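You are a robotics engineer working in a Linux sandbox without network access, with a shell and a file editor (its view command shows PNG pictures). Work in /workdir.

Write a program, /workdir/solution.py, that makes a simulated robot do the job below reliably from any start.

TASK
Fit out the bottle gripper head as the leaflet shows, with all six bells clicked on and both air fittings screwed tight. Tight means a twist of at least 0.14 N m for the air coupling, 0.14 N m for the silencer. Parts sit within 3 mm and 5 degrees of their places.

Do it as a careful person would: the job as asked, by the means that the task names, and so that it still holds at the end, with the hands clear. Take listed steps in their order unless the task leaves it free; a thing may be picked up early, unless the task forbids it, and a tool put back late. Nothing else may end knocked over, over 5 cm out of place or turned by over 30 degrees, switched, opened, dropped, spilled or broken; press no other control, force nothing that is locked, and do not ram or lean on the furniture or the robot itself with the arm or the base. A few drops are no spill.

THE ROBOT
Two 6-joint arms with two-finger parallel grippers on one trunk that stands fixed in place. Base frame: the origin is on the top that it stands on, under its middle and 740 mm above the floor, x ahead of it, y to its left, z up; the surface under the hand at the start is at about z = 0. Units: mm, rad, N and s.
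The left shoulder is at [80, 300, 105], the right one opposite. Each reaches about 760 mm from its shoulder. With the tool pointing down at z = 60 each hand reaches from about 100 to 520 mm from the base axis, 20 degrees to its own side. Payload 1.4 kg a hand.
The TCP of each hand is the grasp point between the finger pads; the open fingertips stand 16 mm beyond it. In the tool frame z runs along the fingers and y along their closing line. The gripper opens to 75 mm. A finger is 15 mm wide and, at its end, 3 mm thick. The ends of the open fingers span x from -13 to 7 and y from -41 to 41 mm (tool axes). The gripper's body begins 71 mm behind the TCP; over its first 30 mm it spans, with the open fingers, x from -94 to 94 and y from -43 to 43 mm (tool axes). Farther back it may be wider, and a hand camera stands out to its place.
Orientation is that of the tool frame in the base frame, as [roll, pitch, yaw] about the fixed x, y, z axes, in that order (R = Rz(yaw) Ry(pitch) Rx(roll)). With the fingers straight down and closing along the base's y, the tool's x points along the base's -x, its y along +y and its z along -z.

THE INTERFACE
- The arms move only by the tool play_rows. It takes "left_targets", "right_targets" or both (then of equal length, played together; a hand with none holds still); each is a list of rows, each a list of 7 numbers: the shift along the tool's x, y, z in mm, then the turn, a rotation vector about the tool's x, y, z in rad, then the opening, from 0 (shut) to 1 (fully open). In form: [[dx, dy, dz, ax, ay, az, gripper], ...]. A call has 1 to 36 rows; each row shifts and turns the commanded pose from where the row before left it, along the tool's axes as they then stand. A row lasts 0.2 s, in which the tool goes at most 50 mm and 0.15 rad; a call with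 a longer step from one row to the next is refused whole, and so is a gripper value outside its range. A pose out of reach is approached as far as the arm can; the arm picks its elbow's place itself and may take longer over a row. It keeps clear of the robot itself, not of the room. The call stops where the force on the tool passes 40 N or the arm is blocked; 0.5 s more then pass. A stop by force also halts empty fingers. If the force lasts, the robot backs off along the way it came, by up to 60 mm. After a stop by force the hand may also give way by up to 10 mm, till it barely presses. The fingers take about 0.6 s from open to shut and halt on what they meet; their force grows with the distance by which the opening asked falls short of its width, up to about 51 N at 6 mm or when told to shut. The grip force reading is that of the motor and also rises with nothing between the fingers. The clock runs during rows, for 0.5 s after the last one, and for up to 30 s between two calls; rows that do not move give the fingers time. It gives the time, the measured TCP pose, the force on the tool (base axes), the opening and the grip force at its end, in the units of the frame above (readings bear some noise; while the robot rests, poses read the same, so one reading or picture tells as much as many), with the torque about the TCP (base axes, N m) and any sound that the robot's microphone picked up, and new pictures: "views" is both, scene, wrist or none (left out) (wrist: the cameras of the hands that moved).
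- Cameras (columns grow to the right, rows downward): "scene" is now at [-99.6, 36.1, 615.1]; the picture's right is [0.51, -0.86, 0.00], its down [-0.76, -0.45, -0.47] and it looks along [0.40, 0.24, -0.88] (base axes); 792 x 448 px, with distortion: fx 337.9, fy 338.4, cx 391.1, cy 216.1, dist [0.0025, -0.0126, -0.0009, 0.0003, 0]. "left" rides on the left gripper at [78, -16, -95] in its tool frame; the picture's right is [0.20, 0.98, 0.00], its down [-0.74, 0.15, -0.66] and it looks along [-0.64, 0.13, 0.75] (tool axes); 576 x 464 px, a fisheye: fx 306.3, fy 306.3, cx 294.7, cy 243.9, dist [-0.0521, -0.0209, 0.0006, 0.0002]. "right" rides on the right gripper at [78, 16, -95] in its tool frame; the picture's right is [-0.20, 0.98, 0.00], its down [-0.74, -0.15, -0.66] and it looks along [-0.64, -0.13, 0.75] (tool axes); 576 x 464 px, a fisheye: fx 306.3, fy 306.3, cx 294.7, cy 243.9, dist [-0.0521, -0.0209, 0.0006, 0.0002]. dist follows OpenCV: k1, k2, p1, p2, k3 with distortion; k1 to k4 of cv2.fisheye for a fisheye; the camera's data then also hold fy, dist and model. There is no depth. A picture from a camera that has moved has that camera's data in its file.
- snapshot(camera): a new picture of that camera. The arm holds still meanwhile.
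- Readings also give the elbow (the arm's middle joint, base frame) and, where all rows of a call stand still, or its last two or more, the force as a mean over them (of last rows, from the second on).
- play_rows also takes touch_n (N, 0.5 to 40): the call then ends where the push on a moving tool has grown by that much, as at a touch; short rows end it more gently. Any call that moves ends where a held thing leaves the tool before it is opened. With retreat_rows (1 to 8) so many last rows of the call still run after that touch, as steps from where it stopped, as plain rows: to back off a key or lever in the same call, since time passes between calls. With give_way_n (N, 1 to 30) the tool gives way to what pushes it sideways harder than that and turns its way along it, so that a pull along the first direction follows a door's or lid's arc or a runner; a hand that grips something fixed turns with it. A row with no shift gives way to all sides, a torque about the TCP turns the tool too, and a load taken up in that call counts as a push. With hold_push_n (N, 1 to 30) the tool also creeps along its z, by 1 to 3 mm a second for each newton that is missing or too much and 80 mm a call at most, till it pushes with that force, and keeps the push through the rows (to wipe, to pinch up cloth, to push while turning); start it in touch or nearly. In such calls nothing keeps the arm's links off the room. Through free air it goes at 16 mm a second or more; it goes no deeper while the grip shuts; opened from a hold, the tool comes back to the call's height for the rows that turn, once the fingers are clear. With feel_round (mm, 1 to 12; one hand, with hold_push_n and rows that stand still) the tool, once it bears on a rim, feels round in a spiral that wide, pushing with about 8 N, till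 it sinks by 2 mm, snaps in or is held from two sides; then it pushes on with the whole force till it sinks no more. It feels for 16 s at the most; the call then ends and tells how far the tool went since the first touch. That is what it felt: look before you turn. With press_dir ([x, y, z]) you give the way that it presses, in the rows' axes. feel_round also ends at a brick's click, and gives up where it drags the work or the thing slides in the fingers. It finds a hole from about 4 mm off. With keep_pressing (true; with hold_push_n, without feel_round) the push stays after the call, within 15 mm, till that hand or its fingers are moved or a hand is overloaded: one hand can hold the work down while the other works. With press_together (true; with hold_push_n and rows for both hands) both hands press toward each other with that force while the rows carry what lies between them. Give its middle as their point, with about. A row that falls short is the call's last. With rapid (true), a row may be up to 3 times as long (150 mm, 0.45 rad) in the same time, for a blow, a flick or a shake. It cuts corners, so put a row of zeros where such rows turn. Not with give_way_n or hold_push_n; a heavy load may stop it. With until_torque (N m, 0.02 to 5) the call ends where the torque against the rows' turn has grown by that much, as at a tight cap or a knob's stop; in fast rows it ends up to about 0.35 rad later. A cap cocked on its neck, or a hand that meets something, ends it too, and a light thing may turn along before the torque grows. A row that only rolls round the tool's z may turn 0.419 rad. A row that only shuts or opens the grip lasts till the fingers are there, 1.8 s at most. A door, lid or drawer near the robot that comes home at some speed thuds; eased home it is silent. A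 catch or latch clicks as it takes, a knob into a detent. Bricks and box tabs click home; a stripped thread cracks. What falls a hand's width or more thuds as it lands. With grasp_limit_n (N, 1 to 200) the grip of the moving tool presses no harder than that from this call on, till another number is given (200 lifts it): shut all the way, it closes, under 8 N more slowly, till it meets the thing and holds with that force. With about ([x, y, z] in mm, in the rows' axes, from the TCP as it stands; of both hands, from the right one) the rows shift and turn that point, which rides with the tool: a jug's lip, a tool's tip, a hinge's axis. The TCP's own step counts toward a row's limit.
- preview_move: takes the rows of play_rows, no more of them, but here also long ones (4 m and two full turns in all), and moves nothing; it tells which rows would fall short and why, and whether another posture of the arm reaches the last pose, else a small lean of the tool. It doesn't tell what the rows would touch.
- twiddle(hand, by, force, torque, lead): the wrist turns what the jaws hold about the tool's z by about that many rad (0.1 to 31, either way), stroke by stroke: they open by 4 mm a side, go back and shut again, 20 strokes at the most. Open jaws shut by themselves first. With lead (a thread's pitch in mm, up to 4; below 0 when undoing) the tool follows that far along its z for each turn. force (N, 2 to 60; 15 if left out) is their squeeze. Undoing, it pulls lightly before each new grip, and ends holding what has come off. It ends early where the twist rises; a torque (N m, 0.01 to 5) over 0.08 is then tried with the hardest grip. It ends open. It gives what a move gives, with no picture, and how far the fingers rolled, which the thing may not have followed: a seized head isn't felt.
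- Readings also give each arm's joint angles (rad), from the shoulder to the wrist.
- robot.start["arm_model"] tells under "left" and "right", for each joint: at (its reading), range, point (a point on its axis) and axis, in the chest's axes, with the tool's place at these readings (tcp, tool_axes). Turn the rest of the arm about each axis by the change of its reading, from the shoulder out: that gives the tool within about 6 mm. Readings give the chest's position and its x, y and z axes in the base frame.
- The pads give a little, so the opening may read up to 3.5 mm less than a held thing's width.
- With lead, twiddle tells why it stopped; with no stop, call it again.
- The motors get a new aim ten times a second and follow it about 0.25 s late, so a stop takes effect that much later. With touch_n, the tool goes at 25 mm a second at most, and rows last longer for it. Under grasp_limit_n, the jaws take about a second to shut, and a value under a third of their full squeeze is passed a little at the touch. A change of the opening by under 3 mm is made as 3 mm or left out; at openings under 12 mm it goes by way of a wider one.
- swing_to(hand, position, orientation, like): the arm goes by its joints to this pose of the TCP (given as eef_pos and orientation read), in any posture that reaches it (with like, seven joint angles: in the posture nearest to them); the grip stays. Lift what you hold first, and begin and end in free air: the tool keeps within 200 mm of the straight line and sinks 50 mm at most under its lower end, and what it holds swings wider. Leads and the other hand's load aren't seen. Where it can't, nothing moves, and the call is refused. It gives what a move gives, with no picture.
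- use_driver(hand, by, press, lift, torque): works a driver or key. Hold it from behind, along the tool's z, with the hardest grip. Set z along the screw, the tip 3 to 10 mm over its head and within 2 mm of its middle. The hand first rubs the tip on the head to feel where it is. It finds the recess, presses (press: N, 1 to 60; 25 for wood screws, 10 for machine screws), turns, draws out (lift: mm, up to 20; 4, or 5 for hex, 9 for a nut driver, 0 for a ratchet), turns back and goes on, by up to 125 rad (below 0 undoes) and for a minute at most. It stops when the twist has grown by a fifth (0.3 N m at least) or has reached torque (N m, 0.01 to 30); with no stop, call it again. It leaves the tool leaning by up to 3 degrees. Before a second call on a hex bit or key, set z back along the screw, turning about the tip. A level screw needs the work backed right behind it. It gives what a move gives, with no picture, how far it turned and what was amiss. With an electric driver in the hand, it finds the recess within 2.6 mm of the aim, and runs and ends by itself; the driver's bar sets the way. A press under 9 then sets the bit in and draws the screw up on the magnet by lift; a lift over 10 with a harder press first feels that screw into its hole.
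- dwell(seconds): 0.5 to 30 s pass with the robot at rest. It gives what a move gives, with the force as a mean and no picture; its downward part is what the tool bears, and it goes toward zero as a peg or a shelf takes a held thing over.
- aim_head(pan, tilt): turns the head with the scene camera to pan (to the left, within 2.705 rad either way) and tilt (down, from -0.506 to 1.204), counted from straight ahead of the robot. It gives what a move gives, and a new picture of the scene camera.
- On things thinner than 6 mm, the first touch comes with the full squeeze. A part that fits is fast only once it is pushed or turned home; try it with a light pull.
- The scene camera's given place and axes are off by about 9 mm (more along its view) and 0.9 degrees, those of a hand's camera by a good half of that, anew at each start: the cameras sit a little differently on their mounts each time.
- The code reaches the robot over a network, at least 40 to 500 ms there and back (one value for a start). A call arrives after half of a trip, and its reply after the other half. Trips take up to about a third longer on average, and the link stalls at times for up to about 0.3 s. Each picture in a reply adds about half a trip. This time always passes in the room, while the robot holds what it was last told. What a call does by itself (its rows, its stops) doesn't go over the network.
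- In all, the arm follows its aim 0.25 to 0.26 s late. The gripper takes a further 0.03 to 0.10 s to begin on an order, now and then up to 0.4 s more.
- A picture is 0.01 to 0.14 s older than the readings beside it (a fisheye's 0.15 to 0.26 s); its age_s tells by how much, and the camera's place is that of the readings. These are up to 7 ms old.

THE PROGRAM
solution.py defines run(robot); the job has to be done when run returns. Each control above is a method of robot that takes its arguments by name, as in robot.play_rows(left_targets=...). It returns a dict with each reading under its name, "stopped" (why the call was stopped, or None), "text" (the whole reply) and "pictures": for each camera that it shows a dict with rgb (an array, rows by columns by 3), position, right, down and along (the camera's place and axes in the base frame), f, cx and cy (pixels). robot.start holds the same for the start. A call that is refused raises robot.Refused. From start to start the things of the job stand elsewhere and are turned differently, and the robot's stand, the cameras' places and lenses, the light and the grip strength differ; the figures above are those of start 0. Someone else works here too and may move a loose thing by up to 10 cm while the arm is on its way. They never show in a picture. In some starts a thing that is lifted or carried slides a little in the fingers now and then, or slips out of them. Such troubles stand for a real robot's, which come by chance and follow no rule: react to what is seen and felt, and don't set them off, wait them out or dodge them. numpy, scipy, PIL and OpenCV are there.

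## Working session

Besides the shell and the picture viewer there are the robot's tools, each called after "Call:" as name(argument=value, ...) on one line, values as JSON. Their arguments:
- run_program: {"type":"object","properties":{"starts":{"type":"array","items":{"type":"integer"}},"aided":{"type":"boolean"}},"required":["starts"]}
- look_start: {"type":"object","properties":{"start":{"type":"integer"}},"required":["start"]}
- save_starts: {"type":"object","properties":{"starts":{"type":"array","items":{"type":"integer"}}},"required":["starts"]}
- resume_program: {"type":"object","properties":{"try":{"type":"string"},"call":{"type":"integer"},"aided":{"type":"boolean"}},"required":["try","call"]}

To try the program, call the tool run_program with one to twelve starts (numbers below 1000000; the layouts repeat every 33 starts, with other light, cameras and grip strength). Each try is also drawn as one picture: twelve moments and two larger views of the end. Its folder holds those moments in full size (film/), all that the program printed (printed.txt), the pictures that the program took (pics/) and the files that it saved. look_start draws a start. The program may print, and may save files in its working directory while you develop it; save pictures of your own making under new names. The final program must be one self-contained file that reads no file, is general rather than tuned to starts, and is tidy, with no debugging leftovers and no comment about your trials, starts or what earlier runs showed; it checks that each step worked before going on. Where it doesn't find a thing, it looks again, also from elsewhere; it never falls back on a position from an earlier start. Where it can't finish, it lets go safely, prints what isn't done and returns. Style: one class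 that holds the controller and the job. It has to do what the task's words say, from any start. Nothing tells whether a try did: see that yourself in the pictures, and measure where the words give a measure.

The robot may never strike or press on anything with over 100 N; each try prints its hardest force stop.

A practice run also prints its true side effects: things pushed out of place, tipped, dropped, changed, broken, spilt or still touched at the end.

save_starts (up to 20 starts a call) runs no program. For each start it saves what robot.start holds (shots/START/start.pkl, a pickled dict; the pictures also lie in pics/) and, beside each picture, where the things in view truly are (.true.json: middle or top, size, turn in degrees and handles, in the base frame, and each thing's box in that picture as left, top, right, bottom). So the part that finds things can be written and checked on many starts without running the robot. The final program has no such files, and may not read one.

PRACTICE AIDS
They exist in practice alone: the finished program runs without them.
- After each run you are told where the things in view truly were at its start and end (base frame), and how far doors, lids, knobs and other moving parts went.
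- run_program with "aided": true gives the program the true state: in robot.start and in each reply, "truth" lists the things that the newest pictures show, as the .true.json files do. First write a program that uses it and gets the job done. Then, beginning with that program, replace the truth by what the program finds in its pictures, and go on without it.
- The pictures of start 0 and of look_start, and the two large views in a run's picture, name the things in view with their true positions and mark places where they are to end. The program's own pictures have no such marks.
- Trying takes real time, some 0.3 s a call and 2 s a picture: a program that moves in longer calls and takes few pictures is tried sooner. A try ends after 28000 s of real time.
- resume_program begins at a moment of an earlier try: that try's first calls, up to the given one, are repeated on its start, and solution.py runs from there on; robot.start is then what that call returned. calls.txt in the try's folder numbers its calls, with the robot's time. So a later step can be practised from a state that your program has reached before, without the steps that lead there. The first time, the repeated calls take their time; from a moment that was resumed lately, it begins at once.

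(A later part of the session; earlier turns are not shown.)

```bash
cd /workdir; ls; wc -l src/*.py; cat src/a_head.py src/b_geom.py
```

```text
build.py
calls.py
cams5.pkl
core.py
crop.py
dev.py
dump.py
e1.py
e2.py
e3.py
ed.py
fake.py
kin.py
lib0.py
mm.py
mont.py
off.py
p1.py
par5.pkl
pics
plates.pkl
q1.py
q2.py
q3.py
q4.py
q5.py
r1.py
r2.py
r3.py
r4.py
runs
s1.py
s2.py
s3.py
s4.py
s5.py
s6.py
selfcol.pkl
sh.sh
shots
solution.py
src
src_bak1
src_bak2
src_bak3
src_bak4
src_bak5
st.py
st2.py
start0
t1.py
t2.py
t3.py
t4.py
t5.py
t6.py
t7.py
t8.py
t9.py
tools.py
u1.py
u10.py
u2.py
u3.py
u4.py
u5.py
u6.py
u7.py
u8.py
u9.py
v
vis0.py
vis1.py
w1.py
w2.py
w3.py
x0.py
x1.py
x2.py
x3.py
x4.py
x5.py
x6.py
x7.py
x8.py
x9.py
  118 src/a_head.py
  148 src/b_geom.py
  435 src/c_vision.py
  169 src/d_room.py
  469 src/e_job.py
  176 src/f_job.py
  349 src/g_job.py
    4 src/z_run.py
 1868 total
"""Fits out the bottle gripper head: six pins, six sleeves, six bells, the air coupling, the silencer.

The arms' readings are some degrees off, so each arm is first calibrated against the head's plate with
its own camera. Parts are then found by colour, measured by fitting their outlines, and steered home
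by eye. Lengths are in mm, angles in rad; a pose is a 4 x 4 matrix.
"""
from itertools import product
from types import SimpleNamespace as Record

import cv2
import numpy as np
from scipy.spatial.transform import Rotation

# ---------------------------------------------------------------- the robot

SIDE = {"left": 1, "right": -1}
JOINT_LOW = np.array([-2.583, -1.536, 0.035, -1.536, 0.035, -2.059])
JOINT_HIGH = np.array([3.019, 2.059, 3.054, 1.536, 3.107, 2.059])
FULL_OPENING = 75.0
# A finger from its tip up: tool z, tool x of its swept back edge, thickness.
FINGER = np.array([(15.5, -5.2, 2.7), (5, -14, 4.6), (-4, -22, 6.3), (-13, -30, 8), (-30, -45, 15),
                   (-45, -65, 22), (-55, -88, 25), (-70, -90, 25)])
FINGER_FRONT = 6.0
PAD = 8.0  # tool z of the point between the pads that a part is gripped at
LOOKING, CRUISING = 80.0, 160.0  # heights of the tool for a close look at the table, and on its way
LEEWAY = 0.08
YAWS = np.arange(24) * np.pi / 12
LEANS = np.array([-0.62, -0.2, 0.0, 0.17, 0.35, 0.52, 0.68, 0.82])
PARKED = np.array([-2.0, 0.0, 1.2, 1.4, 1.57, 0.0])
TUCKED = np.array([0.0, -0.3, 1.6, 1.4, 1.57, 0.0])
# Its outline as the hand's camera sees it, from the back edge round the tip: x, y beyond the pad, z.
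FINGERTIP = np.array([(-22.17, 0.31, -3.96), (-5.21, 0.1, 14.74), (5.22, 0.25, 15.07), (6.01, 2.74, 15.08),
                      (5.88, 7.79, -12.29), (5.82, 21.51, -45.01)])
# An arm's errors: joint zeros, base shift and tilt, camera shift and tilt, sag of four joints per N m.
ARM_MEAN = np.r_[np.zeros(18), np.radians([0.03, 0.15, 0.2, 0.5])]
ARM_SPREAD = np.r_[np.radians([1.2, 1.2, 1.2, 2.5, 2.5, 2.5]), [12.0, 12.0, 4.0], np.radians([1.0, 1.2, 1.0]),
                   [3.5] * 3, np.radians([0.4] * 3), np.radians([0.06, 0.12, 0.3, 0.4])]

# The feet of the mast and of an arm as posts (x, y, radius, top), and the leaning mast as balls (x, y, z, radius).
MAST_FOOT = np.array([(0, 0, 54, 15), (0, 0, 48, 70), (0, 0, 30, 130)])
ARM_FOOT = np.array([(0, 0, 50, 160)] + [(0, y, 40, 9) for y in (-68, -36, 36, 68)])
MAST = np.linspace((0, 0, 110, 20), (-160, 0, 560, 20), 18)

# ---------------------------------------------------------------- the kit

# The plate is bolted to a bench that stands before a wall; the bench's corners in the plate's frame.
BENCH = np.array([(-375, -650), (475, 650)])
PLATE_HALF = (74.2, 169.3)
PLATE_TOP = 33.7
RIM_TOP = 57.9
PORT_TOP = 38.6
STUD_TOP = 50.1
SOCKETS = [np.array([x, y, 0.0]) for x in (41.26, -41.26) for y in (82.52, 0.0, -82.52)]
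FEET = [(x, y, 20, 18) for x in (86, -86) for y in (117, -117)]
PORTS = {"coupling": np.array([0.0, 146.0, 0.0]), "silencer": np.array([0.0, -146.0, 0.0])}

# An edge is sought in brightness (either way round) or where a colour, or darkness, ends.
BRIGHTNESS, BLUE, RED, YELLOW, GREEN, DARK = range(6)


def solid(colour, tubes=(), rings=(), walls=(), inner=()):
    """A turned body: tubes (r, bore, z0, z1) hide things; rings (r, z) and walls (r0, z0, r1, z1) give
    its outline, and inner rings (r, z) show as brightness edges."""
    return Record(colour=colour, tubes=tubes, rings=rings, walls=walls, inner=inner)


SOCKET = solid(BRIGHTNESS, [(22.5, 20.1, PLATE_TOP, RIM_TOP)], walls=[(22.9, 36, 22.9, 55)],
               inner=[(22.5, RIM_TOP), (20.1, RIM_TOP), (22.9, PLATE_TOP)])
AIR_HOLE = solid(DARK, rings=[(2.75, 34.0)])
STUD = solid(YELLOW, [(4.9, 0, PORT_TOP, STUD_TOP)], [(4.9, STUD_TOP)], [(4.9, 41, 4.9, 48)])
PORT = {kind: solid(colour, [(15.8, 0, 34.0, PORT_TOP)], [(15.8, 34.0), (16.1, PORT_TOP)])
        for kind, colour in (("coupling", GREEN), ("silencer", DARK))}
SHAPE = {
    "pin": [solid(BLUE, [(18.85, 0, 3.6, 4.2), (6.37, 0, 4.2, 33.5), (5, 0, 33.5, 35.6)],
                  [(18.85, 3.6), (18.85, 4.2), (6.37, 33.5), (5, 35.6)], [(6.37, 7, 6.37, 32)])],
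    "sleeve": [solid(RED, [(18.83, 15, 1.5, 4), (18, 15, 4, 30), (18.83, 15.9, 30, 32.6), (18, 15.9, 32.6, 33.9)],
                     [(18.83, 1.5), (18.83, 32.6)], [(18, 6, 18, 28)], [(15.9, 33.9)])],
    "bell": [solid(YELLOW, [(26.5, 24.15, 0.3, 49.25)], [(26.6, 0.3), (26.7, 49.25)],
                   [(26.55, 2, 26.55, 47)], [(24.15, 49.8)])],
    "coupling": [solid(GREEN, [(13.35, 0, 0.3, 22)], [(13.35, 0.3), (13.35, 22)], [(13.35, 2, 13.35, 20)]),
                 solid(YELLOW, [(6.9, 0, 22, 27.6), (4.8, 0, 27.6, 34.5), (5.6, 0, 34.5, 37.2), (4.3, 0, 37.2, 43.3)],
                       [(6.9, 22), (6.9, 27.6), (5.6, 34.5), (5.6, 37.2), (4.3, 43.3)],
                       [(6.9, 23, 6.9, 26.7), (4.8, 29, 4.8, 33), (5.6, 35, 5.6, 36.7), (4.3, 38.5, 4.3, 42.3)],
                       [(4.35, 43.4)])],
    "silencer": [solid(DARK, [(13.35, 0, 0.3, 22)], [(13.35, 0.3), (13.35, 22)], [(13.35, 2, 13.35, 20)]),
                 solid(RED, [(10.9, 0, 22, 23), (9.4, 0, 23, 33), (7.9, 0, 33, 45)], [(11, 22.1), (7.9, 45)],
                       [(10.8, 23, 8, 43.8)], [(7.95, 45.1)])],
}


def grasp(height, width, aside=0.0, shut=0.0, squash=1.0):
    """A grip at some height of a part's axis, or so far aside of it: the width there, the opening that holds
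    it, and the share of its width that a soft part then has."""
    return Record(height=height, width=width, aside=aside, shut=shut, squash=squash)


# For each kind of part: radius, height; height and radius of its coloured mark; its grips when standing and when
# lying; the height of its seat, and how far over that it is let go or rests, and comes clear; its tilt and height
# when it lies. A soft sleeve stays round only when it is taken by its wall.
PART = {
    "pin": Record(radius=19, height=36, mark=(10, 13), upright=grasp(28, 12.8), across=grasp(19, 12.8),
                  seat=34.0, rest=0.0, depth=25, lying=(1.97, 19.0)),
    "sleeve": Record(radius=19, height=34, mark=(17, 20), upright=grasp(33, 5.0, aside=15.8, shut=2.0),
                     across=grasp(17, 37.5, shut=22, squash=0.6),
                     seat=39.0, rest=5.0, depth=32, lying=(1.571, 19.0)),
    "bell": Record(radius=27, height=50, mark=(25, 29), upright=grasp(36, 53.0), across=grasp(25, 53.0),
                   seat=46.2, rest=3.0, depth=27, lying=(1.571, 27.0)),
    "coupling": Record(radius=14, height=44, mark=(11, 14), upright=grasp(16, 26.5), across=grasp(13, 26.5),
                       seat=39.8, rest=4.3, depth=10.8, lying=(1.571, 13.6)),
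    "silencer": Record(radius=14, height=48, mark=(34, 11), upright=grasp(16, 26.5), across=grasp(13, 26.5),
                       seat=39.8, rest=4.3, depth=10.8, lying=(1.571, 13.6)),
}
BELL_GROOVES = 39.5, 4.0  # the height of two grooves near a bell's funnel, and their spacing
TIGHT = 0.25  # N m beyond the free-running twist, well over the 0.14 that is asked
LAYERS = ("pin", "sleeve", "bell")
# The leaflet stands behind the plate: half width, length, lean, and its usual place in the plate's frame.
LEAFLET_HALF, LEAFLET_LENGTH, LEAFLET_LEAN, LEAFLET_PLACE = 212.0, 301.0, 0.54, (243.0, 0.0, 0.0)

# ---------------------------------------------------------------- poses and kinematics


def pose(position=(0, 0, 0), turn=(0, 0, 0)):
    """Pose(s) from positions and rotation vectors."""
    position, turn = np.broadcast_arrays(np.asarray(position, float), np.asarray(turn, float))
    T = np.zeros(position.shape[:-1] + (4, 4))
    T[..., :3, :3] = Rotation.from_rotvec(np.array(turn)).as_matrix()
    T[..., :3, 3], T[..., 3, 3] = position, 1
    return T


def hinge(axis, angle, position=(0, 0, 0)):
    """Pose(s) turned about the x, y or z axis (0, 1, 2)."""
    i, j = (axis + 1) % 3, (axis + 2) % 3
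    T = np.zeros(np.shape(angle) + (4, 4))
    T[..., i, i] = T[..., j, j] = np.cos(angle)
    T[..., j, i], T[..., i, j] = np.sin(angle), -np.sin(angle)
    T[..., axis, axis], T[..., 3, 3], T[..., :3, 3] = 1, 1, position
    return T


def inverse(T):
    return np.linalg.inv(T)


def twist(T):
    """Shift and rotation vector of pose(s)."""
    return np.concatenate([T[..., :3, 3], Rotation.from_matrix(T[..., :3, :3]).as_rotvec()], -1)


def untwist(x):
    return pose(x[..., :3], x[..., 3:])


def carry(T, points):
    return np.asarray(points) @ np.swapaxes(T[..., :3, :3], -1, -2) + (T[:3, 3] if T.ndim == 2 else T[:, None, :3, 3])


def unit(v):
    return v / (np.linalg.norm(v, axis=-1, keepdims=True) + 1e-12)


def spread(shift, degrees):
    """Covariance of a twist."""
    return np.diag(np.r_[np.broadcast_to(shift, 3), np.radians(np.broadcast_to(degrees, 3))] ** 2)


def seen_from(T, covariance):
    """The covariance of a twist in the frame T, in the frame that T is given in."""
    R = T[:3, :3]
    A = np.block([[R, np.cross(T[:3, 3], R.T).T], [np.zeros((3, 3)), R]])
    return A @ covariance @ A.T


def above(T, height):
    return pose((0, 0, height)) @ T


def righted(T):
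    """The pose with its z axis tipped upright the shortest way."""
    axis = unit(np.cross(T[:3, 2], (0, 0, 1)))
    return pose(T[:3, 3], axis * np.arccos(np.clip(T[2, 2], -1, 1))) @ pose(-T[:3, 3]) @ T


def shoulder(hand):
    return np.array([60.0, 300.0 * SIDE[hand], 105.0])


def links(hand, q):
    """Frames of shoulder, elbow, wrist pitch, wrist centre and tool for joint angles (..., 6)."""
    s = SIDE[hand]
    upper = hinge(2, -s * q[..., 0], shoulder(hand)) @ hinge(1, q[..., 1], (20, 0, 0))
    fore = upper @ hinge(1, q[..., 2], (0, 0, 264))
    pitch = fore @ hinge(1, q[..., 3], (-60, 0, 245))
    wrist = pitch @ hinge(0, s * (np.pi / 2 - q[..., 4]), (0, 0, 74))
    return upper, fore, pitch, wrist, wrist @ hinge(2, -s * q[..., 5]) @ hinge(2, 0, (44, 0, 166.3))


def joints(hand, T):
    """Joint angles for tool pose(s); NaN beyond the arm's length."""
    s = SIDE[hand]
    w = (T @ [-44, 0, -166.3, 1])[..., :3] - shoulder(hand)
    yaw = np.arctan2(w[..., 1], w[..., 0])
    A = hinge(2, -yaw) @ T
    swing = -np.arcsin(np.clip(A[..., 1, 2], -1, 1))
    pitch = np.arctan2(A[..., 0, 2], A[..., 2, 2]) % (2 * np.pi)
    C = hinge(0, -swing) @ hinge(1, -pitch) @ A
    r = np.hypot(w[..., 0], w[..., 1]) - 20 - 74 * np.sin(pitch)
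    z = w[..., 2] - 74 * np.cos(pitch)
    fore = np.hypot(245, 60)
    cosine = (r * r + z * z - 264 ** 2 - fore ** 2) / (2 * 264 * fore)
    bend = np.arccos(np.where(abs(cosine) < 1, cosine, np.nan))
    lift = np.arctan2(r, z) - np.arctan2(fore * np.sin(bend), 264 + fore * np.cos(bend))
    elbow = bend + np.arctan2(60, 245)
    return np.stack([-s * yaw, lift, elbow, pitch - lift - elbow, np.pi / 2 - s * swing,
                     -s * np.arctan2(C[..., 1, 0], C[..., 0, 0])], -1)


def slack(q):
    """How far the arm is from being stretched out; 150 mm count as a radian."""
    return np.nan_to_num((515 - 516 * np.cos(np.maximum(q[..., 2] - 0.24, 0) / 2)) / 150, nan=-1.0)


def elbow_room(q):
    """How far the arm is from folding its camera onto its upper arm, counted likewise."""
    upper, *_, tool = links("left", q)
    camera = (tool @ [80, -16, -130, 1] - upper[..., 3])[..., :3]
    return (np.linalg.norm(np.cross(camera, upper[..., :3, 2]), axis=-1) - 66) / 150


def leeway(q):
    """How far joint angles stay from their limits."""
    return np.fmin(np.minimum(np.minimum(q - JOINT_LOW, JOINT_HIGH - q).min(-1), elbow_room(q)), slack(q))


def sagging(hand, q, errors):
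    """True less read joint angles: zero errors and the sag under the arm's own weight."""
    upper, fore, pitch, wrist, tool = links(hand, q)
    at = [T[..., :3, 3] for T in (upper, fore, pitch, wrist)]
    axes = [upper[..., :3, 1]] * 3 + [-SIDE[hand] * wrist[..., :3, 0]]
    centres = [(at[0] + at[1]) / 2, (at[1] + at[2]) / 2, 0.3 * at[2] + 0.7 * at[3], at[3] + 54 * tool[..., :3, 2]]
    weights = [12.7, 9.8, 4.4, 9.8]
    offset = np.zeros(np.shape(q)) + errors[:6]
    for j in range(4):
        lever = sum(w * (c - at[j]) for w, c in zip(weights[j:], centres[j:])) / 1000
        offset[..., j + 1] += errors[18 + j] * (lever[..., 0] * axes[j][..., 1] - lever[..., 1] * axes[j][..., 0])
    return offset


def footing(hand, errors):
    """How the arm's base truly stands."""
    return pose(shoulder(hand) + errors[6:9], errors[9:12]) @ pose(-shoulder(hand))


def true_tool(hand, q, errors):
    return footing(hand, errors) @ links(hand, q + sagging(hand, q, errors))[-1]


def camera_mount(hand, errors):
    s = SIDE[hand]
    down, along = unit(np.array([-0.7385, 0.1528 * s, -0.6567])), unit(np.array([-0.643, 0.1333 * s, 0.7542]))
    right = unit(np.cross(down, along))
    T = pose(np.array([78, -16 * s, -95]) + errors[12:15], errors[15:18])
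    T[:3, :3] = T[:3, :3] @ np.column_stack([right, np.cross(along, right), along])
    return T
```

```bash
cd /workdir; cat src/g_job.py src/z_run.py
```

```text
    # ------------------------------------------------------------ handling

    def has_room(self, hand, T, opening, room, straight):
        return np.isfinite(self.rate(hand, T[None], opening, room, straight, 0.25)[0])

    def pick(self, plan):
        """Looks at a thing from close by and takes it about as planned; False if it is elsewhere."""
        hand, thing, how, T, opening = plan.hand, plan.thing, plan.how, plan.grip, plan.opening
        kind, planned = thing.kind, thing.pose
        self.rise(hand)
        self.opening[hand] = opening
        self.approach(hand, T, 14, 3 if T[2, 3] < 45 else 4)
        view = self.look(hand)
        self.survey(view)
        fit = fit_part(view, kind, thing.pose, whereabouts(kind, thing.pose, 6), self.room(hand, thing), 0.15)
        say('  pick', fit and (round(float(fit.score), 2), fit.pose[:3, 3] - planned[:3, 3]))  #dev
        if not fit or fit.score < 0.55:
            if thing.tries > 1:
                self.forget(thing)
                self.suspect(middle(thing), 60, 2.0)
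            return False
        thing.pose = right_way_up(view, kind, fit.pose)
        if np.linalg.norm(thing.pose[:3, 3] - planned[:3, 3]) > 15:
            return False
        turn = np.angle((thing.pose[:2, 2] @ [1, 1j]) / (planned[:2, 2] @ [1, 1j])) if np.sin(tilt(planned)) > 0.3 else 0
        T = hinge(2, turn, grip_point(how, thing.pose)) @ pose(-grip_point(how, planned)) @ T
        if not self.has_room(hand, T, opening, self.room(hand, thing), 10):
            return False
        self.move(hand, [above(T, 14), above(T, 6)], 15)
        self.move(hand, [T])
        self.settle(hand, T, 2.0)
        width = self.grip(hand, how.shut)
        say('  grip', width, self.reply[hand + '_finger_force'], twist(inverse(T) @ self.tool(hand))[:3])  #dev
        if not self.holding(hand) or abs(width - how.squash * how.width) > 4:
            raise RuntimeError(f"the fingers missed a {kind}")
        in_hand = inverse(self.tool(hand)) @ thing.pose
        in_hand = in_hand @ hinge(2, np.arctan2(-in_hand[1, 0], in_hand[1, 1]))
        in_hand[1, 3] -= carry(inverse(self.tool(hand)), grip_point(how, thing.pose))[1] + SIDE[hand] * how.aside
        self.held = self.last_taken = Record(kind=kind, pose=in_hand, how=how)
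        self.forget(thing)
        T, away = self.tool(hand), out_from_under(self.plate, middle(thing), PART[kind].radius + 5)
        if away.any():
            self.move(hand, [above(T, 4), pose(away) @ above(T, 6)], 6)
        self.move(hand, [pose(away) @ above(T, 14)])
        return True

    def let_go(self, hand, opening, lift):
        """Opens the fingers and lifts them clear."""
        self.held = None
        self.grip(hand, opening)
        self.move(hand, [above(self.tool(hand), lift)])

    def put_down(self, hand, T):
        """Sets the held part on the table at about this tool pose."""
        kind, opening = self.held.kind, self.held.how.width + 11
        self.approach(hand, T, 14, 3)
        view = self.look(hand)
        self.see_held(view)
        self.survey(view)
        T = above(T, -carry(T @ self.held.pose, np.vstack(hoops(kind)))[:, 2].min())
        if not self.has_room(hand, T, opening, self.room(hand), 10):
            raise RuntimeError(f"there is no room to set a {kind} down")
        self.move(hand, [above(T, 14), above(T, 6)], 15)
        self.glide(hand, [above(T, -2)], 4, touch_n=5)
        rep(self, hand, T, 'down')  #dev
        if self.height(hand, T) > 7:
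            raise RuntimeError(f"a {kind} does not come down to the table")
        self.things.append(Record(kind=kind, pose=at_rest(kind, self.tool(hand) @ self.held.pose), distance=300.0, tries=0))
        self.let_go(hand, opening, 14)

    def set_aside(self, hand):
        """Sets the held part down on a free spot: standing if it can, or else lying."""
        kind, tilts = self.held.kind, tilt(leaning(0.0, LEANS) @ self.held.pose)
        lean = LEANS[np.argmin(tilts if tilts.min() < 0.3 else abs(tilts - np.pi / 2) + 0.3 * abs(LEANS))]
        T = set_downs(kind, self.held.pose, self.free_spots(self.held, [hand]), YAWS[::2], leaning(0.0, lean)).reshape(-1, 4, 4)
        self.put_down(hand, T[np.argmin(self.rate(hand, T, wide_open(self.held.how), self.room(hand), 14))])

    # ------------------------------------------------------------ fitting

    def line_up(self, hand, place, T):
        """Brings the held part over its place by eye; gives the tool's pose for the part seated."""
        facts = PART[self.held.kind]
        for _ in range(3):
            view = self.look(hand)
            plate = self.see_plate(view)
            say('  plate', plate is not None and carry(inverse(self.plate) @ plate, place + [0, 0, 50]) - place - [0, 0, 50])  #dev
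            self.see_held(view)
            part_pose = righted(self.tool(hand) @ self.held.pose)
            part_pose[:3, 3] = carry(self.plate if plate is None else plate, place + [0, 0, facts.seat])
            T = part_pose @ inverse(self.held.pose)
            miss = twist(inverse(self.tool(hand)) @ above(T, facts.depth + 13))
            if not self.has_room(hand, T, facts.upright.width + 10, self.room(hand, socket=place), facts.depth + 13):
                raise RuntimeError(f"a {self.held.kind} lies amiss in the fingers")
            if np.linalg.norm(miss[:3]) < 8 and np.linalg.norm(miss[3:]) < 0.1:
                break
            self.move(hand, [above(T, facts.depth + 13)])
        for height in 8, 4, 2.5, 1.5:
            self.move(hand, [above(T, facts.depth + height)])
            if height < 8 and np.linalg.norm((self.tool(hand) - T)[:2, 3]) < 1.2:
                break
        rep(self, hand, above(T, facts.depth + 3), 'over')  #dev
        return T

    def height(self, hand, T):
        return self.tool(hand)[2, 3] - T[2, 3]

    def lower(self, hand, T):
        """Lowers the held part gently into its place; False if it catches on the way."""
        facts = PART[self.held.kind]
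        for _ in range(5):
            before = self.height(hand, T)
            self.glide(hand, [above(T, max(facts.rest - 2, min(before, facts.depth) - 22))], 5, touch_n=6)
            rep(self, hand, T, 'lower')  #dev
            if not self.holding(hand) or not facts.rest + 2.5 < self.height(hand, T) < before - 1:
                break
        return self.holding(hand) and self.height(hand, T) < 8

    def insert(self, hand, place, T):
        """Puts the held part in its place, feeling for the way if it catches; gives the tool's seated pose."""
        kind, facts = self.held.kind, PART[self.held.kind]
        self.approach(hand, T, facts.depth + 13, 2)
        for attempt in range(3):
            T = self.line_up(hand, place, T)
            if self.lower(hand, T):
                return T
            if (attempt or kind != "pin") and self.holding(hand):
                self.play(hand, rest=4, feel_round=4, hold_push_n=8, press_dir=(-T[2, :3]).tolist())
                say(self.reply['text'][-300:]); rep(self, hand, T, 'felt')  #dev
                if self.height(hand, T) < 8:
                    return above(self.tool(hand), -self.height(hand, T))
            if not self.holding(hand):
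                break
            self.move(hand, [above(self.tool(hand), facts.depth + 13 - self.height(hand, T))])
        raise RuntimeError(f"a {kind} does not go in")

    def press(self, hand):
        """Pushes down, harder and harder, till something snaps, and takes the push off again."""
        start, pushed = self.tool(hand), 0.0
        while not self.snapped and pushed < 30 and self.reply[hand + "_wrist_force"][2] < 31:
            step = 3.0 if pushed else 8.0
            if self.play(hand, [above(self.reading(hand), -step)]):
                return
            pushed += step
            rep(self, hand, start, 'press')  #dev
        self.play(hand, [above(self.reading(hand), pushed + self.height(hand, start))])
        rep(self, hand, start, 'eased')  #dev

    def click(self, hand, T):
        """Clicks the held bell on; if the fingers slide on it, presses it home by its funnel."""
        top = above(self.tool(hand) @ self.held.pose, -self.height(hand, T)) @ pose((0, 0, PART["bell"].height))
        self.held = None
        self.press(hand)
        self.let_go(hand, PART["bell"].upright.width + 10, PART["bell"].depth + 6 - self.height(hand, T))
        for _ in range(2):
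            if not self.snapped:
                over = pose(top[:3, 3] + [0, 0, 16] - carry(T, (0, 0, PAD))) @ T
                self.opening[hand] = 36
                self.move(hand, [above(over, 5)])
                self.move(hand, [over])
                self.glide(hand, [above(over, -30)], 5, touch_n=6)
                rep(self, hand, over, 'funnel')  #dev
                self.press(hand)
                self.move(hand, [above(over, 5)])
        return self.snapped

    def tighten(self, hand, poses, idle):
        """Turns on through some poses, one at a time, till the twist shows that the fitting is tight."""
        twists = []
        for T in poses:
            if self.glide(hand, [T]):
                break
            twists.append(self.reply[hand + "_torque"][2] - idle)
            if sum(t > TIGHT for t in twists) >= 2:
                say('  twists', np.array(twists))  #dev
                return True
        say('  twists, all', np.array(twists))  #dev
        return sum(t > 0.7 * TIGHT for t in twists) >= 5

    def screw(self, hand, place, T):
        """Screws the held fitting down in strokes as long as there is room for, and tightens it when it turns stiffly."""
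        axis, opening = (T @ self.held.pose)[:3, 3], self.held.how.width + 10
        self.held = None

        def turned(angles, height):
            return hinge(2, angles, axis + [0, 0, height]) @ pose(-axis) @ T

        angles = np.arange(-16, 17) * 0.132
        poses = turned(angles, 0)
        q = self.aim(hand, poses)
        free = leeway(q) > LEEWAY
        free[free] = clearance(self.room(hand, socket=place), self.balls(hand, poses[free], q[free], opening)) > 4
        last = max([-1, *np.flatnonzero(~free[:15])]) + 1
        stroke = angles[last:min([last + 16, *np.flatnonzero(~free[17:]) + 17])][::-1]
        say('  stroke', stroke[0], stroke[-1])  #dev
        start, total, idle, stiff = 0.0, 0.0, [], False
        self.play(hand, [above(self.reading(hand), -3)])
        while total < 45:
            self.grip(hand, 0, 32 if stiff else 22)
            if stiff:
                steps = np.linspace(start, stroke[-1], 2 * len(stroke) - 1)[2:14]
                if self.tighten(hand, turned(steps, 0), np.clip(np.median(idle or [0.06]), 0, 0.15)):
                    break
                stiff = False
            else:
                stiff = self.glide(hand, turned(stroke[stroke < start], max(3.5 - 0.3 * total, -0.5)), until_torque=0.15)
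                rep(self, hand, turned(stroke[-1], 0), 'stroke %.1f' % total)  #dev
                idle += [self.reply[hand + "_torque"][2]] * (not stiff)
                stiff = stiff or idle[-1] > 0.2
            end = twist(self.tool(hand) @ inverse(T))[5]
            total += max(start - end, 0.3)
            start, height = stroke[0], max(5 - 0.3 * total, 1)
            self.grip(hand, opening)
            self.move(hand, turned(np.r_[stroke[(stroke > end) & (stroke < start)][::-1], start], height))
            self.settle(hand, turned(start, height), 1.5)
        self.let_go(hand, opening, 40)
        return total < 45

    def release(self, hand):
        """Lets go of a part in its socket; the fingers open wide only once they have room for it."""
        facts = PART[self.held.kind]
        self.let_go(hand, facts.upright.width + 8, 7)
        self.let_go(hand, facts.upright.width + (22 if facts.upright.aside else 10), facts.depth)
        return True

    def sits(self, view, kind, place):
        """Whether a picture shows a part in its place."""
        plate = self.see_plate(view)
        base = (self.plate if plate is None else plate) @ pose(place)
        seat = above(base, PART[kind].seat)
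        if kind == "pin":
            blue, a = colour_masks(view)["pin"], np.arange(36) * np.pi / 18
            stem = pixels(view, carry(seat, [(0, 0, z) for z in range(24, 35)]))
            rim = pixels(view, carry(base, np.column_stack([22 * np.cos(a), 22 * np.sin(a), 0 * a + RIM_TOP])))
            say('  sits', lookup(blue, stem).mean(), lookup(blue, rim).mean())  #dev
            return lookup(blue, stem).mean() > 0.6 and lookup(blue, rim).mean() < 0.25
        screens = [(PORT.get(kind, SOCKET), np.array([0, 0, -PART[kind].seat]))]
        fit = fit_part(view, kind, seat, spread([1, 1, 4], 1.5), screens=screens)
        say('  sits', fit and (round(float(fit.score), 2), twist(inverse(seat) @ fit.pose) * [1, 1, 1, 57, 57, 57]))  #dev
        return fit and fit.score > 0.5 and np.linalg.norm((fit.pose - seat)[:3, 3]) < 3 and tilt(fit.pose) < 0.09

    def sits_from_above(self, kind, place):
        view = self.vantage(carry(self.plate, place + [0, 0, 100]))
        return view and self.sits(view, kind, place)

    def tick_off(self, kind, place):
        """Counts a part as mounted."""
        if kind in PORTS:
            self.fitted.append(kind)
        else:
            self.stages[[socket is place for socket in SOCKETS].index(True)] += 1
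        spot = carry(self.plate, place)
        self.forget(*(thing for thing in self.things if np.linalg.norm((middle(thing) - spot)[:2]) < 10))

    def mount(self, hand, place, T):
        """Puts the held part in its place, makes it fast and checks it."""
        kind, self.snapped = self.held.kind, False
        T = self.insert(hand, place, T)
        fast = self.screw(hand, place, T) if kind in PORTS else self.click(hand, T) if kind == "bell" else self.release(hand)
        if not (fast and (self.sits(self.look(hand), kind, place) or self.sits_from_above(kind, place))):
            if not (fast and kind in PORTS):
                raise RuntimeError(f"a {kind} does not sit fast in its place")
            print(f"Not done for sure: the {kind} is tight, but is not seen to sit right.")
        self.tick_off(kind, place)

    # ------------------------------------------------------------ the leaflet's steps

    def advance(self, kind):
        """Does one carry toward mounting a part of this kind, or looks for one; it may have dropped into its place."""
        self.search()
        checkpoint(self)  #dev
        plan = self.plan(kind)
        if plan is None:
            say(kind, 'no plan, missing', self.missing(kind)); things(self)  #dev
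            for place in self.open_places(kind) if kind in ("pin", "sleeve") else ():
                if self.sits_from_above(kind, place):
                    self.tick_off(kind, place)
            self.park()
            self.unseen[:] = 1
        elif plan.hand != self.working or plan.hand not in self.calibrated:
            self.take_over(plan.hand)
        else:
            say(kind, plan.hand, 'cost %.1f' % plan.cost, plan.thing.pose[:3, 3].round(), int(np.degrees(tilt(plan.thing.pose))), '->', plan.goal[:3, 3].round() if plan.place is None else plan.place, 'lean', int(np.degrees(np.arccos(-plan.grip[2, 2]))), 't', self.reply['time'])  #dev
            plan.thing.tries += 1
            if self.pick(plan):
                if plan.place is None:
                    self.put_down(plan.hand, plan.goal)
                else:
                    self.mount(plan.hand, plan.place, plan.goal)

    def recover(self):
        """After a mishap: lifts the hand clear, and sets down what it has or looks for what it has lost."""
        hand = self.working
        self.play(hand, rest=2)
        if self.held and not self.holding(hand):
            self.held = None
            self.unseen[:] = 0.5
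        if not self.held:
            self.grip(hand, self.reply[hand + "_width"] + 12)
        near = self.tool(hand)[:3, 3] * [1, 1, 0]
        clear = above(self.tool(hand), 25)
        if clear[2, 3] < CRUISING and leeway(self.aim(hand, clear)) > 0:
            self.glide(hand, [clear])
        self.rise(hand)
        if not self.held and self.last_taken and self.grip(hand, self.last_taken.how.shut) > self.opening[hand] + 1.2:
            self.held = self.last_taken
        if self.held:
            self.set_aside(hand)
        else:
            self.grip(hand, 45)
            self.suspect(near, 150, 2.0)
            self.inspect(near)

    def attempt(self, step, *arguments):
        """Does a step, after recovering from the last one if that went amiss."""
        try:
            if self.troubled and self.working and self.leaflet is not None:
                self.recover()
            self.troubled = False
            step(*arguments)
        except (RuntimeError, ValueError, self.robot.Refused) as mishap:
            isinstance(mishap, ValueError) and say('!! ', _tb.format_exc())  #dev
            print("Trying again:", mishap)
            self.troubled = True

    def persist(self, step):
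        """Tries a step till it goes well, a few times at most."""
        for _ in range(4):
            self.attempt(step)
            if not self.troubled:
                return True
        return False

    def fit_all(self, kind):
        """Mounts all parts of a kind; False if that fails time and again."""
        fruitless = 0
        while self.open_places(kind) and fruitless < 14:
            count = len(self.open_places(kind))
            self.attempt(self.advance, kind)
            fruitless = 0 if len(self.open_places(kind)) < count else fruitless + 1
        return not self.open_places(kind)

    def work(self):
        undone = list(PART)
        if self.persist(self.find_workplace):
            things(self)  #dev
            while undone and self.fit_all(undone[0]):
                undone.pop(0)
            self.persist(self.park)
        print("Not done: " + ", ".join(undone) if undone else "The head is fitted out.")


def run(robot):
    Job(robot).work()
```

```bash
cd /workdir; cat src/f_job.py
```

```text
    def holding(self, hand):
        width = self.reply[hand + "_width"]
        return width > self.opening[hand] + 2 or width > 1.2 and self.reply[hand + "_finger_force"] > 2.5

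    def see_held(self, view):
        """Measures how the part lies in the fingers; it may have slid or swung since it was gripped."""
        kind, tool = self.held.kind, self.tool(view.hand)
        pads = inverse(self.held.pose) @ pose((0, 0, PAD))

        def fit(swing, covariance):
            T = tool @ hinge(1, swing, (0, 0, PAD)) @ inverse(pads)
            return fit_part(view, kind, T, seen_from(pads, covariance), squash=self.held.how.squash)

        firm = fit(0, spread(0.8, 0.6))
        fits = [firm, fit(0, spread([4, 1, 4], [1.5, 7, 2]))]
        if not any(fit and fit.score > 0.55 for fit in fits):
            fits += [fit(swing, spread([6, 1, 6], [1.5, 7, 2])) for swing in np.arange(-4, 5) * 0.3]
        best = max(filter(None, fits), key=lambda fit: fit.score + 0.05 * (fit is firm), default=None)
        say('  held', [f and round(float(f.score), 2) for f in fits], best and twist(inverse(pads) @ inverse(self.held.pose) @ inverse(tool) @ best.pose @ pads) * [1, 1, 1, 57, 57, 57])  #dev
        if best and best.score >= 0.45:
            self.held.pose = inverse(tool) @ right_way_up(view, kind, best.pose)

    # ------------------------------------------------------------ planning

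    def cheapest(self, hand, T, opening, room, straight):
        """For tool poses (..., choices, 4, 4): the cost and pose of the best choice."""
        cost = self.rate(hand, T.reshape(-1, 4, 4), opening, room, straight).reshape(T.shape[:-2])
        return cost.min(-1), np.take_along_axis(T, cost.argmin(-1)[..., None, None, None], -3)[..., 0, :, :]

    def grips(self, hand, thing):
        """For each lean, the cost and tool pose of the best grip on a thing; a finger fits into a bore only leaning outward."""
        how = grasp_for(thing.kind, thing.pose)
        if standing(thing.pose):
            T = pose(thing.pose[:3, 3]) @ standing_grips(hand, thing.kind, YAWS, LEANS[:, None])
        elif tilt(thing.pose) > 2.8:
            T = pose(grip_point(how, thing.pose)) @ leaning(YAWS, LEANS[:, None])
        else:
            T = lying_grips(thing.kind, thing.pose, LEANS)
        cost, T = self.cheapest(hand, T, wide_open(how), self.room(hand, thing), 14)
        return np.where(how.aside * LEANS < 0, np.inf, cost) + 3 * (hand != self.working) + 4 * thing.tries, T

    def fits(self, hand, kind, place):
        """For each lean, the cost and tool pose of the best way to seat a part; a fitting needs room to turn."""
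        facts = PART[kind]
        T = pose(carry(self.plate, place + [0, 0, facts.seat])) @ standing_grips(hand, kind, YAWS, LEANS[:, None])
        cost = self.rate(hand, T.reshape(-1, 4, 4), facts.upright.width + 10, self.room(hand, socket=place), facts.depth + 13)
        cost = cost.reshape(T.shape[:2])
        cost[(LEANS < -0.3) | (LEANS > 0.6) | (facts.upright.aside * LEANS < 0)] = np.inf
        if kind in PORTS:
            cost = np.min([np.mean([np.roll(cost, k, 1) for k in range(n + 1)], 0) + 24 / n for n in range(2, 8)], 0)
        return cost.min(1), T[np.arange(len(T)), cost.argmin(1)]

    def open_places(self, kind):
        if kind in PORTS:
            return [PORTS[kind]] * (kind not in self.fitted)
        return [place for place, stage in zip(SOCKETS, self.stages) if stage == LAYERS.index(kind)]

    def free_spots(self, thing, hands, count=40):
        """Free places on the table for a thing that suit these hands best."""
        spots = bench_spots(self.plate, 25, 90)
        gap = clearance(self.room(hands[0], thing), np.insert(spots, 3, 0, 1)[:, None]) - PART[thing.kind].radius
        awkward = sum(abs(np.linalg.norm(spots - shoulder(hand), axis=1) - 370) for hand in hands)
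        awkward -= 2 * np.minimum(gap, 90) + np.minimum(inland(self.plate, spots), 260)
        awkward -= 2 * np.minimum(np.linalg.norm(spots + [30, 0, 0], axis=1), 260)
        return spots[[k for k in np.argsort(awkward) if gap[k] > 20][:count]]

    def plan(self, kind):
        """The cheapest next carry for such a part: to its place if it can, or else to a better spot."""
        things = [thing for thing in self.things if thing.kind == kind]
        fits = {hand: [(place, *self.fits(hand, kind, place)) for place in self.open_places(kind)] for hand in SIDE}
        grips = [(hand, thing, *self.grips(hand, thing)) for thing in things for hand in SIDE]
        plans = []

        def best():
            return min((plan for plan in plans if np.isfinite(plan.cost)), key=lambda plan: plan.cost, default=None)

        for hand, thing, cost, T in grips:
            for place, fit_cost, goal in fits[hand] if standing(thing.pose) else ():
                k = np.argmin(cost + fit_cost)
                total = cost[k] + fit_cost[k] - np.linalg.norm(goal[k, :3, 3] - shoulder(hand)) / 40
                plans.append(errand(total, hand, thing, PART[kind].upright, T[k], goal[k], place))
        if not best() or best().cost > 8:
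            seating = {hand: np.min([cost for _, cost, _ in fits[hand]], 0) for hand in SIDE}
            for hand, thing, cost, T in sorted(grips, key=lambda grip: grip[2].min())[:2]:
                if np.isfinite(cost.min()):
                    plans += self.plans_aside(hand, thing, cost, T, seating)
        for way in self.plans_out, self.plans_clearing:
            for thing in sorted(things, key=lambda thing: thing.tries):
                if not best():
                    plans += way(thing)
        return best()

    def plans_aside(self, hand, thing, grip_cost, grip, seating):
        """Ways to set a thing down where it can be seated from; it is stood up if need be, or first laid ready for that."""
        kind, how, plans = thing.kind, grasp_for(thing.kind, thing.pose), []
        mounter = min(SIDE, key=lambda other: seating[other].min())
        spots = self.free_spots(thing, [hand, mounter])
        onward = np.full(len(spots), 40.0)
        for other in SIDE:
            leans = np.isfinite(seating[other])
            if leans.any():
                yaws = np.arctan2(*(spots - shoulder(other))[:, 1::-1].T)[:, None, None] + [-1, -0.5, 0, 0.5, 1]
                T = pose(spots)[:, None, None] @ standing_grips(other, kind, yaws, LEANS[leans, None])
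                cost = self.cheapest(other, T, wide_open(PART[kind].upright), self.room(other, thing), 14)[0]
                onward = np.minimum(onward, (cost + seating[other][leans]).min(1))
        onward += 60 * (np.linalg.norm((spots - middle(thing))[:, :2], axis=1) < 40) * standing(thing.pose)
        room = self.room(hand, thing)
        ready = self.free_spots(thing, [hand])[:20]
        for k in [k for k in np.argsort(grip_cost) if np.isfinite(grip_cost[k])]:
            in_hand = inverse(grip[k]) @ thing.pose
            tilts = tilt(leaning(0.0, LEANS) @ in_hand)
            raising = leaning(0.0, LEANS[np.argmin(tilts)])
            if tilts.min() < (0.6 if kind == "pin" else 0.3):
                T = set_downs(kind, in_hand, spots, YAWS[::2], raising)
                cost = self.rate(hand, T.reshape(-1, 4, 4), wide_open(how), room, 14).reshape(T.shape[:2]) + onward[:, None]
            elif len(plans) < 2 and tilts.min() < 2.1:
                T = set_downs(kind, in_hand, ready, YAWS, grip[k] if tilt(thing.pose) < 2.1 else raising)
                again = lying_grips(kind, T @ in_hand, LEANS[-1:])[:, :, 0, 0]
                cost = 50 + sum(self.rate(hand, A.reshape(-1, 4, 4), wide_open(how), room, 14) for A in (T, again))
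            else:
                continue
            plans.append(errand(grip_cost[k] + cost.min(), hand, thing, how, grip[k], T.reshape(-1, 4, 4)[cost.argmin()]))
            if standing(thing.pose) and sum(np.isfinite(plan.cost) for plan in plans) == 2:
                break
        return plans

    def odd_grip(self, hand, thing, how, room):
        """The cost and tool pose of the best of many random grips: rolled, high, off-centre and barely open ones too."""
        draw, count, point = self.random.uniform, 100000, grip_point(how, thing.pose)
        if standing(thing.pose):
            yaw = np.arctan2(*(point - shoulder(hand))[1::-1]) + 2.3 * draw(-1, 1, count) ** 3
        else:
            yaw = np.arctan2(*thing.pose[1::-1, 2]) + np.pi / 2 * (how is not PART[thing.kind].across)
            yaw += np.pi * (draw(size=count) > 0.5) + 0.3 * draw(-1, 1, count) ** 3
        roll, lift, shift = 0.65 * draw(-1, 1, count) ** 3, draw(0, 3, count), draw((-3, 0, -3), (6, 0, 0), (count, 3))
        T = leaning(yaw, draw(-0.8, 1.2, count)) @ hinge(2, roll) @ pose(shift)
        T[:, :3, 3] += point + np.outer(lift, (0, 0, 1))
        q = self.aim(hand, T)
        some = np.flatnonzero(leeway(q) > 0.03)[:5000]
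        if len(some):
            some = some[clearance(room, self.balls(hand, T[some], q[some], how.width + 11)) > 0.6][:900]
        cost = self.rate(hand, T[some], how.width + 11, room, 10, 0.4) if len(some) else np.zeros(0)
        cost += (roll[some] / 0.12) ** 2 + lift[some] / 2 + ((shift[some] / 3) ** 2).sum(1)
        return (cost.min(), T[some[cost.argmin()]]) if len(some) else (np.inf, None)

    def plans_out(self, thing, keep_free=None):
        """Ways to draw a thing from a far or cramped spot, or from among some balls, to a free one."""
        plans = []
        for hand, how in product(SIDE, odd_grasps(thing.kind, thing.pose)):
            room = self.room(hand, thing)
            grip_cost, grip = self.odd_grip(hand, thing, how, room)
            if np.isfinite(grip_cost):
                spots = self.free_spots(thing, [hand], 150)
                spots = spots[np.linalg.norm(spots - middle(thing), axis=1) > 70]
                if keep_free is not None:
                    spots = spots[(np.linalg.norm(spots[:, None] + [0, 0, 40] - keep_free[:, :3], axis=2) - keep_free[:, 3]).min(1) > 60]
                T = set_downs(thing.kind, inverse(grip) @ thing.pose, spots, YAWS, grip).reshape(-1, 4, 4)
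                cost = self.rate(hand, T, how.width + 11, room, 10, 0.9) + np.repeat(np.arange(len(spots)) / 30, len(YAWS))
                plans += [errand(grip_cost + cost[k], hand, thing, how, grip, T[k], opening=how.width + 11) for k in np.argsort(cost)[:1]]
        return plans

    def plans_clearing(self, thing):
        """Ways to move something that stands in the way to a thing."""
        plans = []
        for hand, how in product(SIDE, odd_grasps(thing.kind, thing.pose)):
            cost, grip = self.odd_grip(hand, thing, how, self.room(hand, *self.things))
            if np.isfinite(cost):
                path = self.ascents(hand, grip[None], 10)[0]
                swept = self.balls(hand, path, self.aim(hand, path), wide_open(how)).reshape(-1, 4)
                for other in self.things:
                    gap = np.linalg.norm(swept[:, :3] - middle(other), axis=1) - swept[:, 3]
                    if other is not thing and gap.min() < 1.4 * PART[other.kind].radius + 5:
                        plans += self.plans_out(other, swept)
        return plans
```

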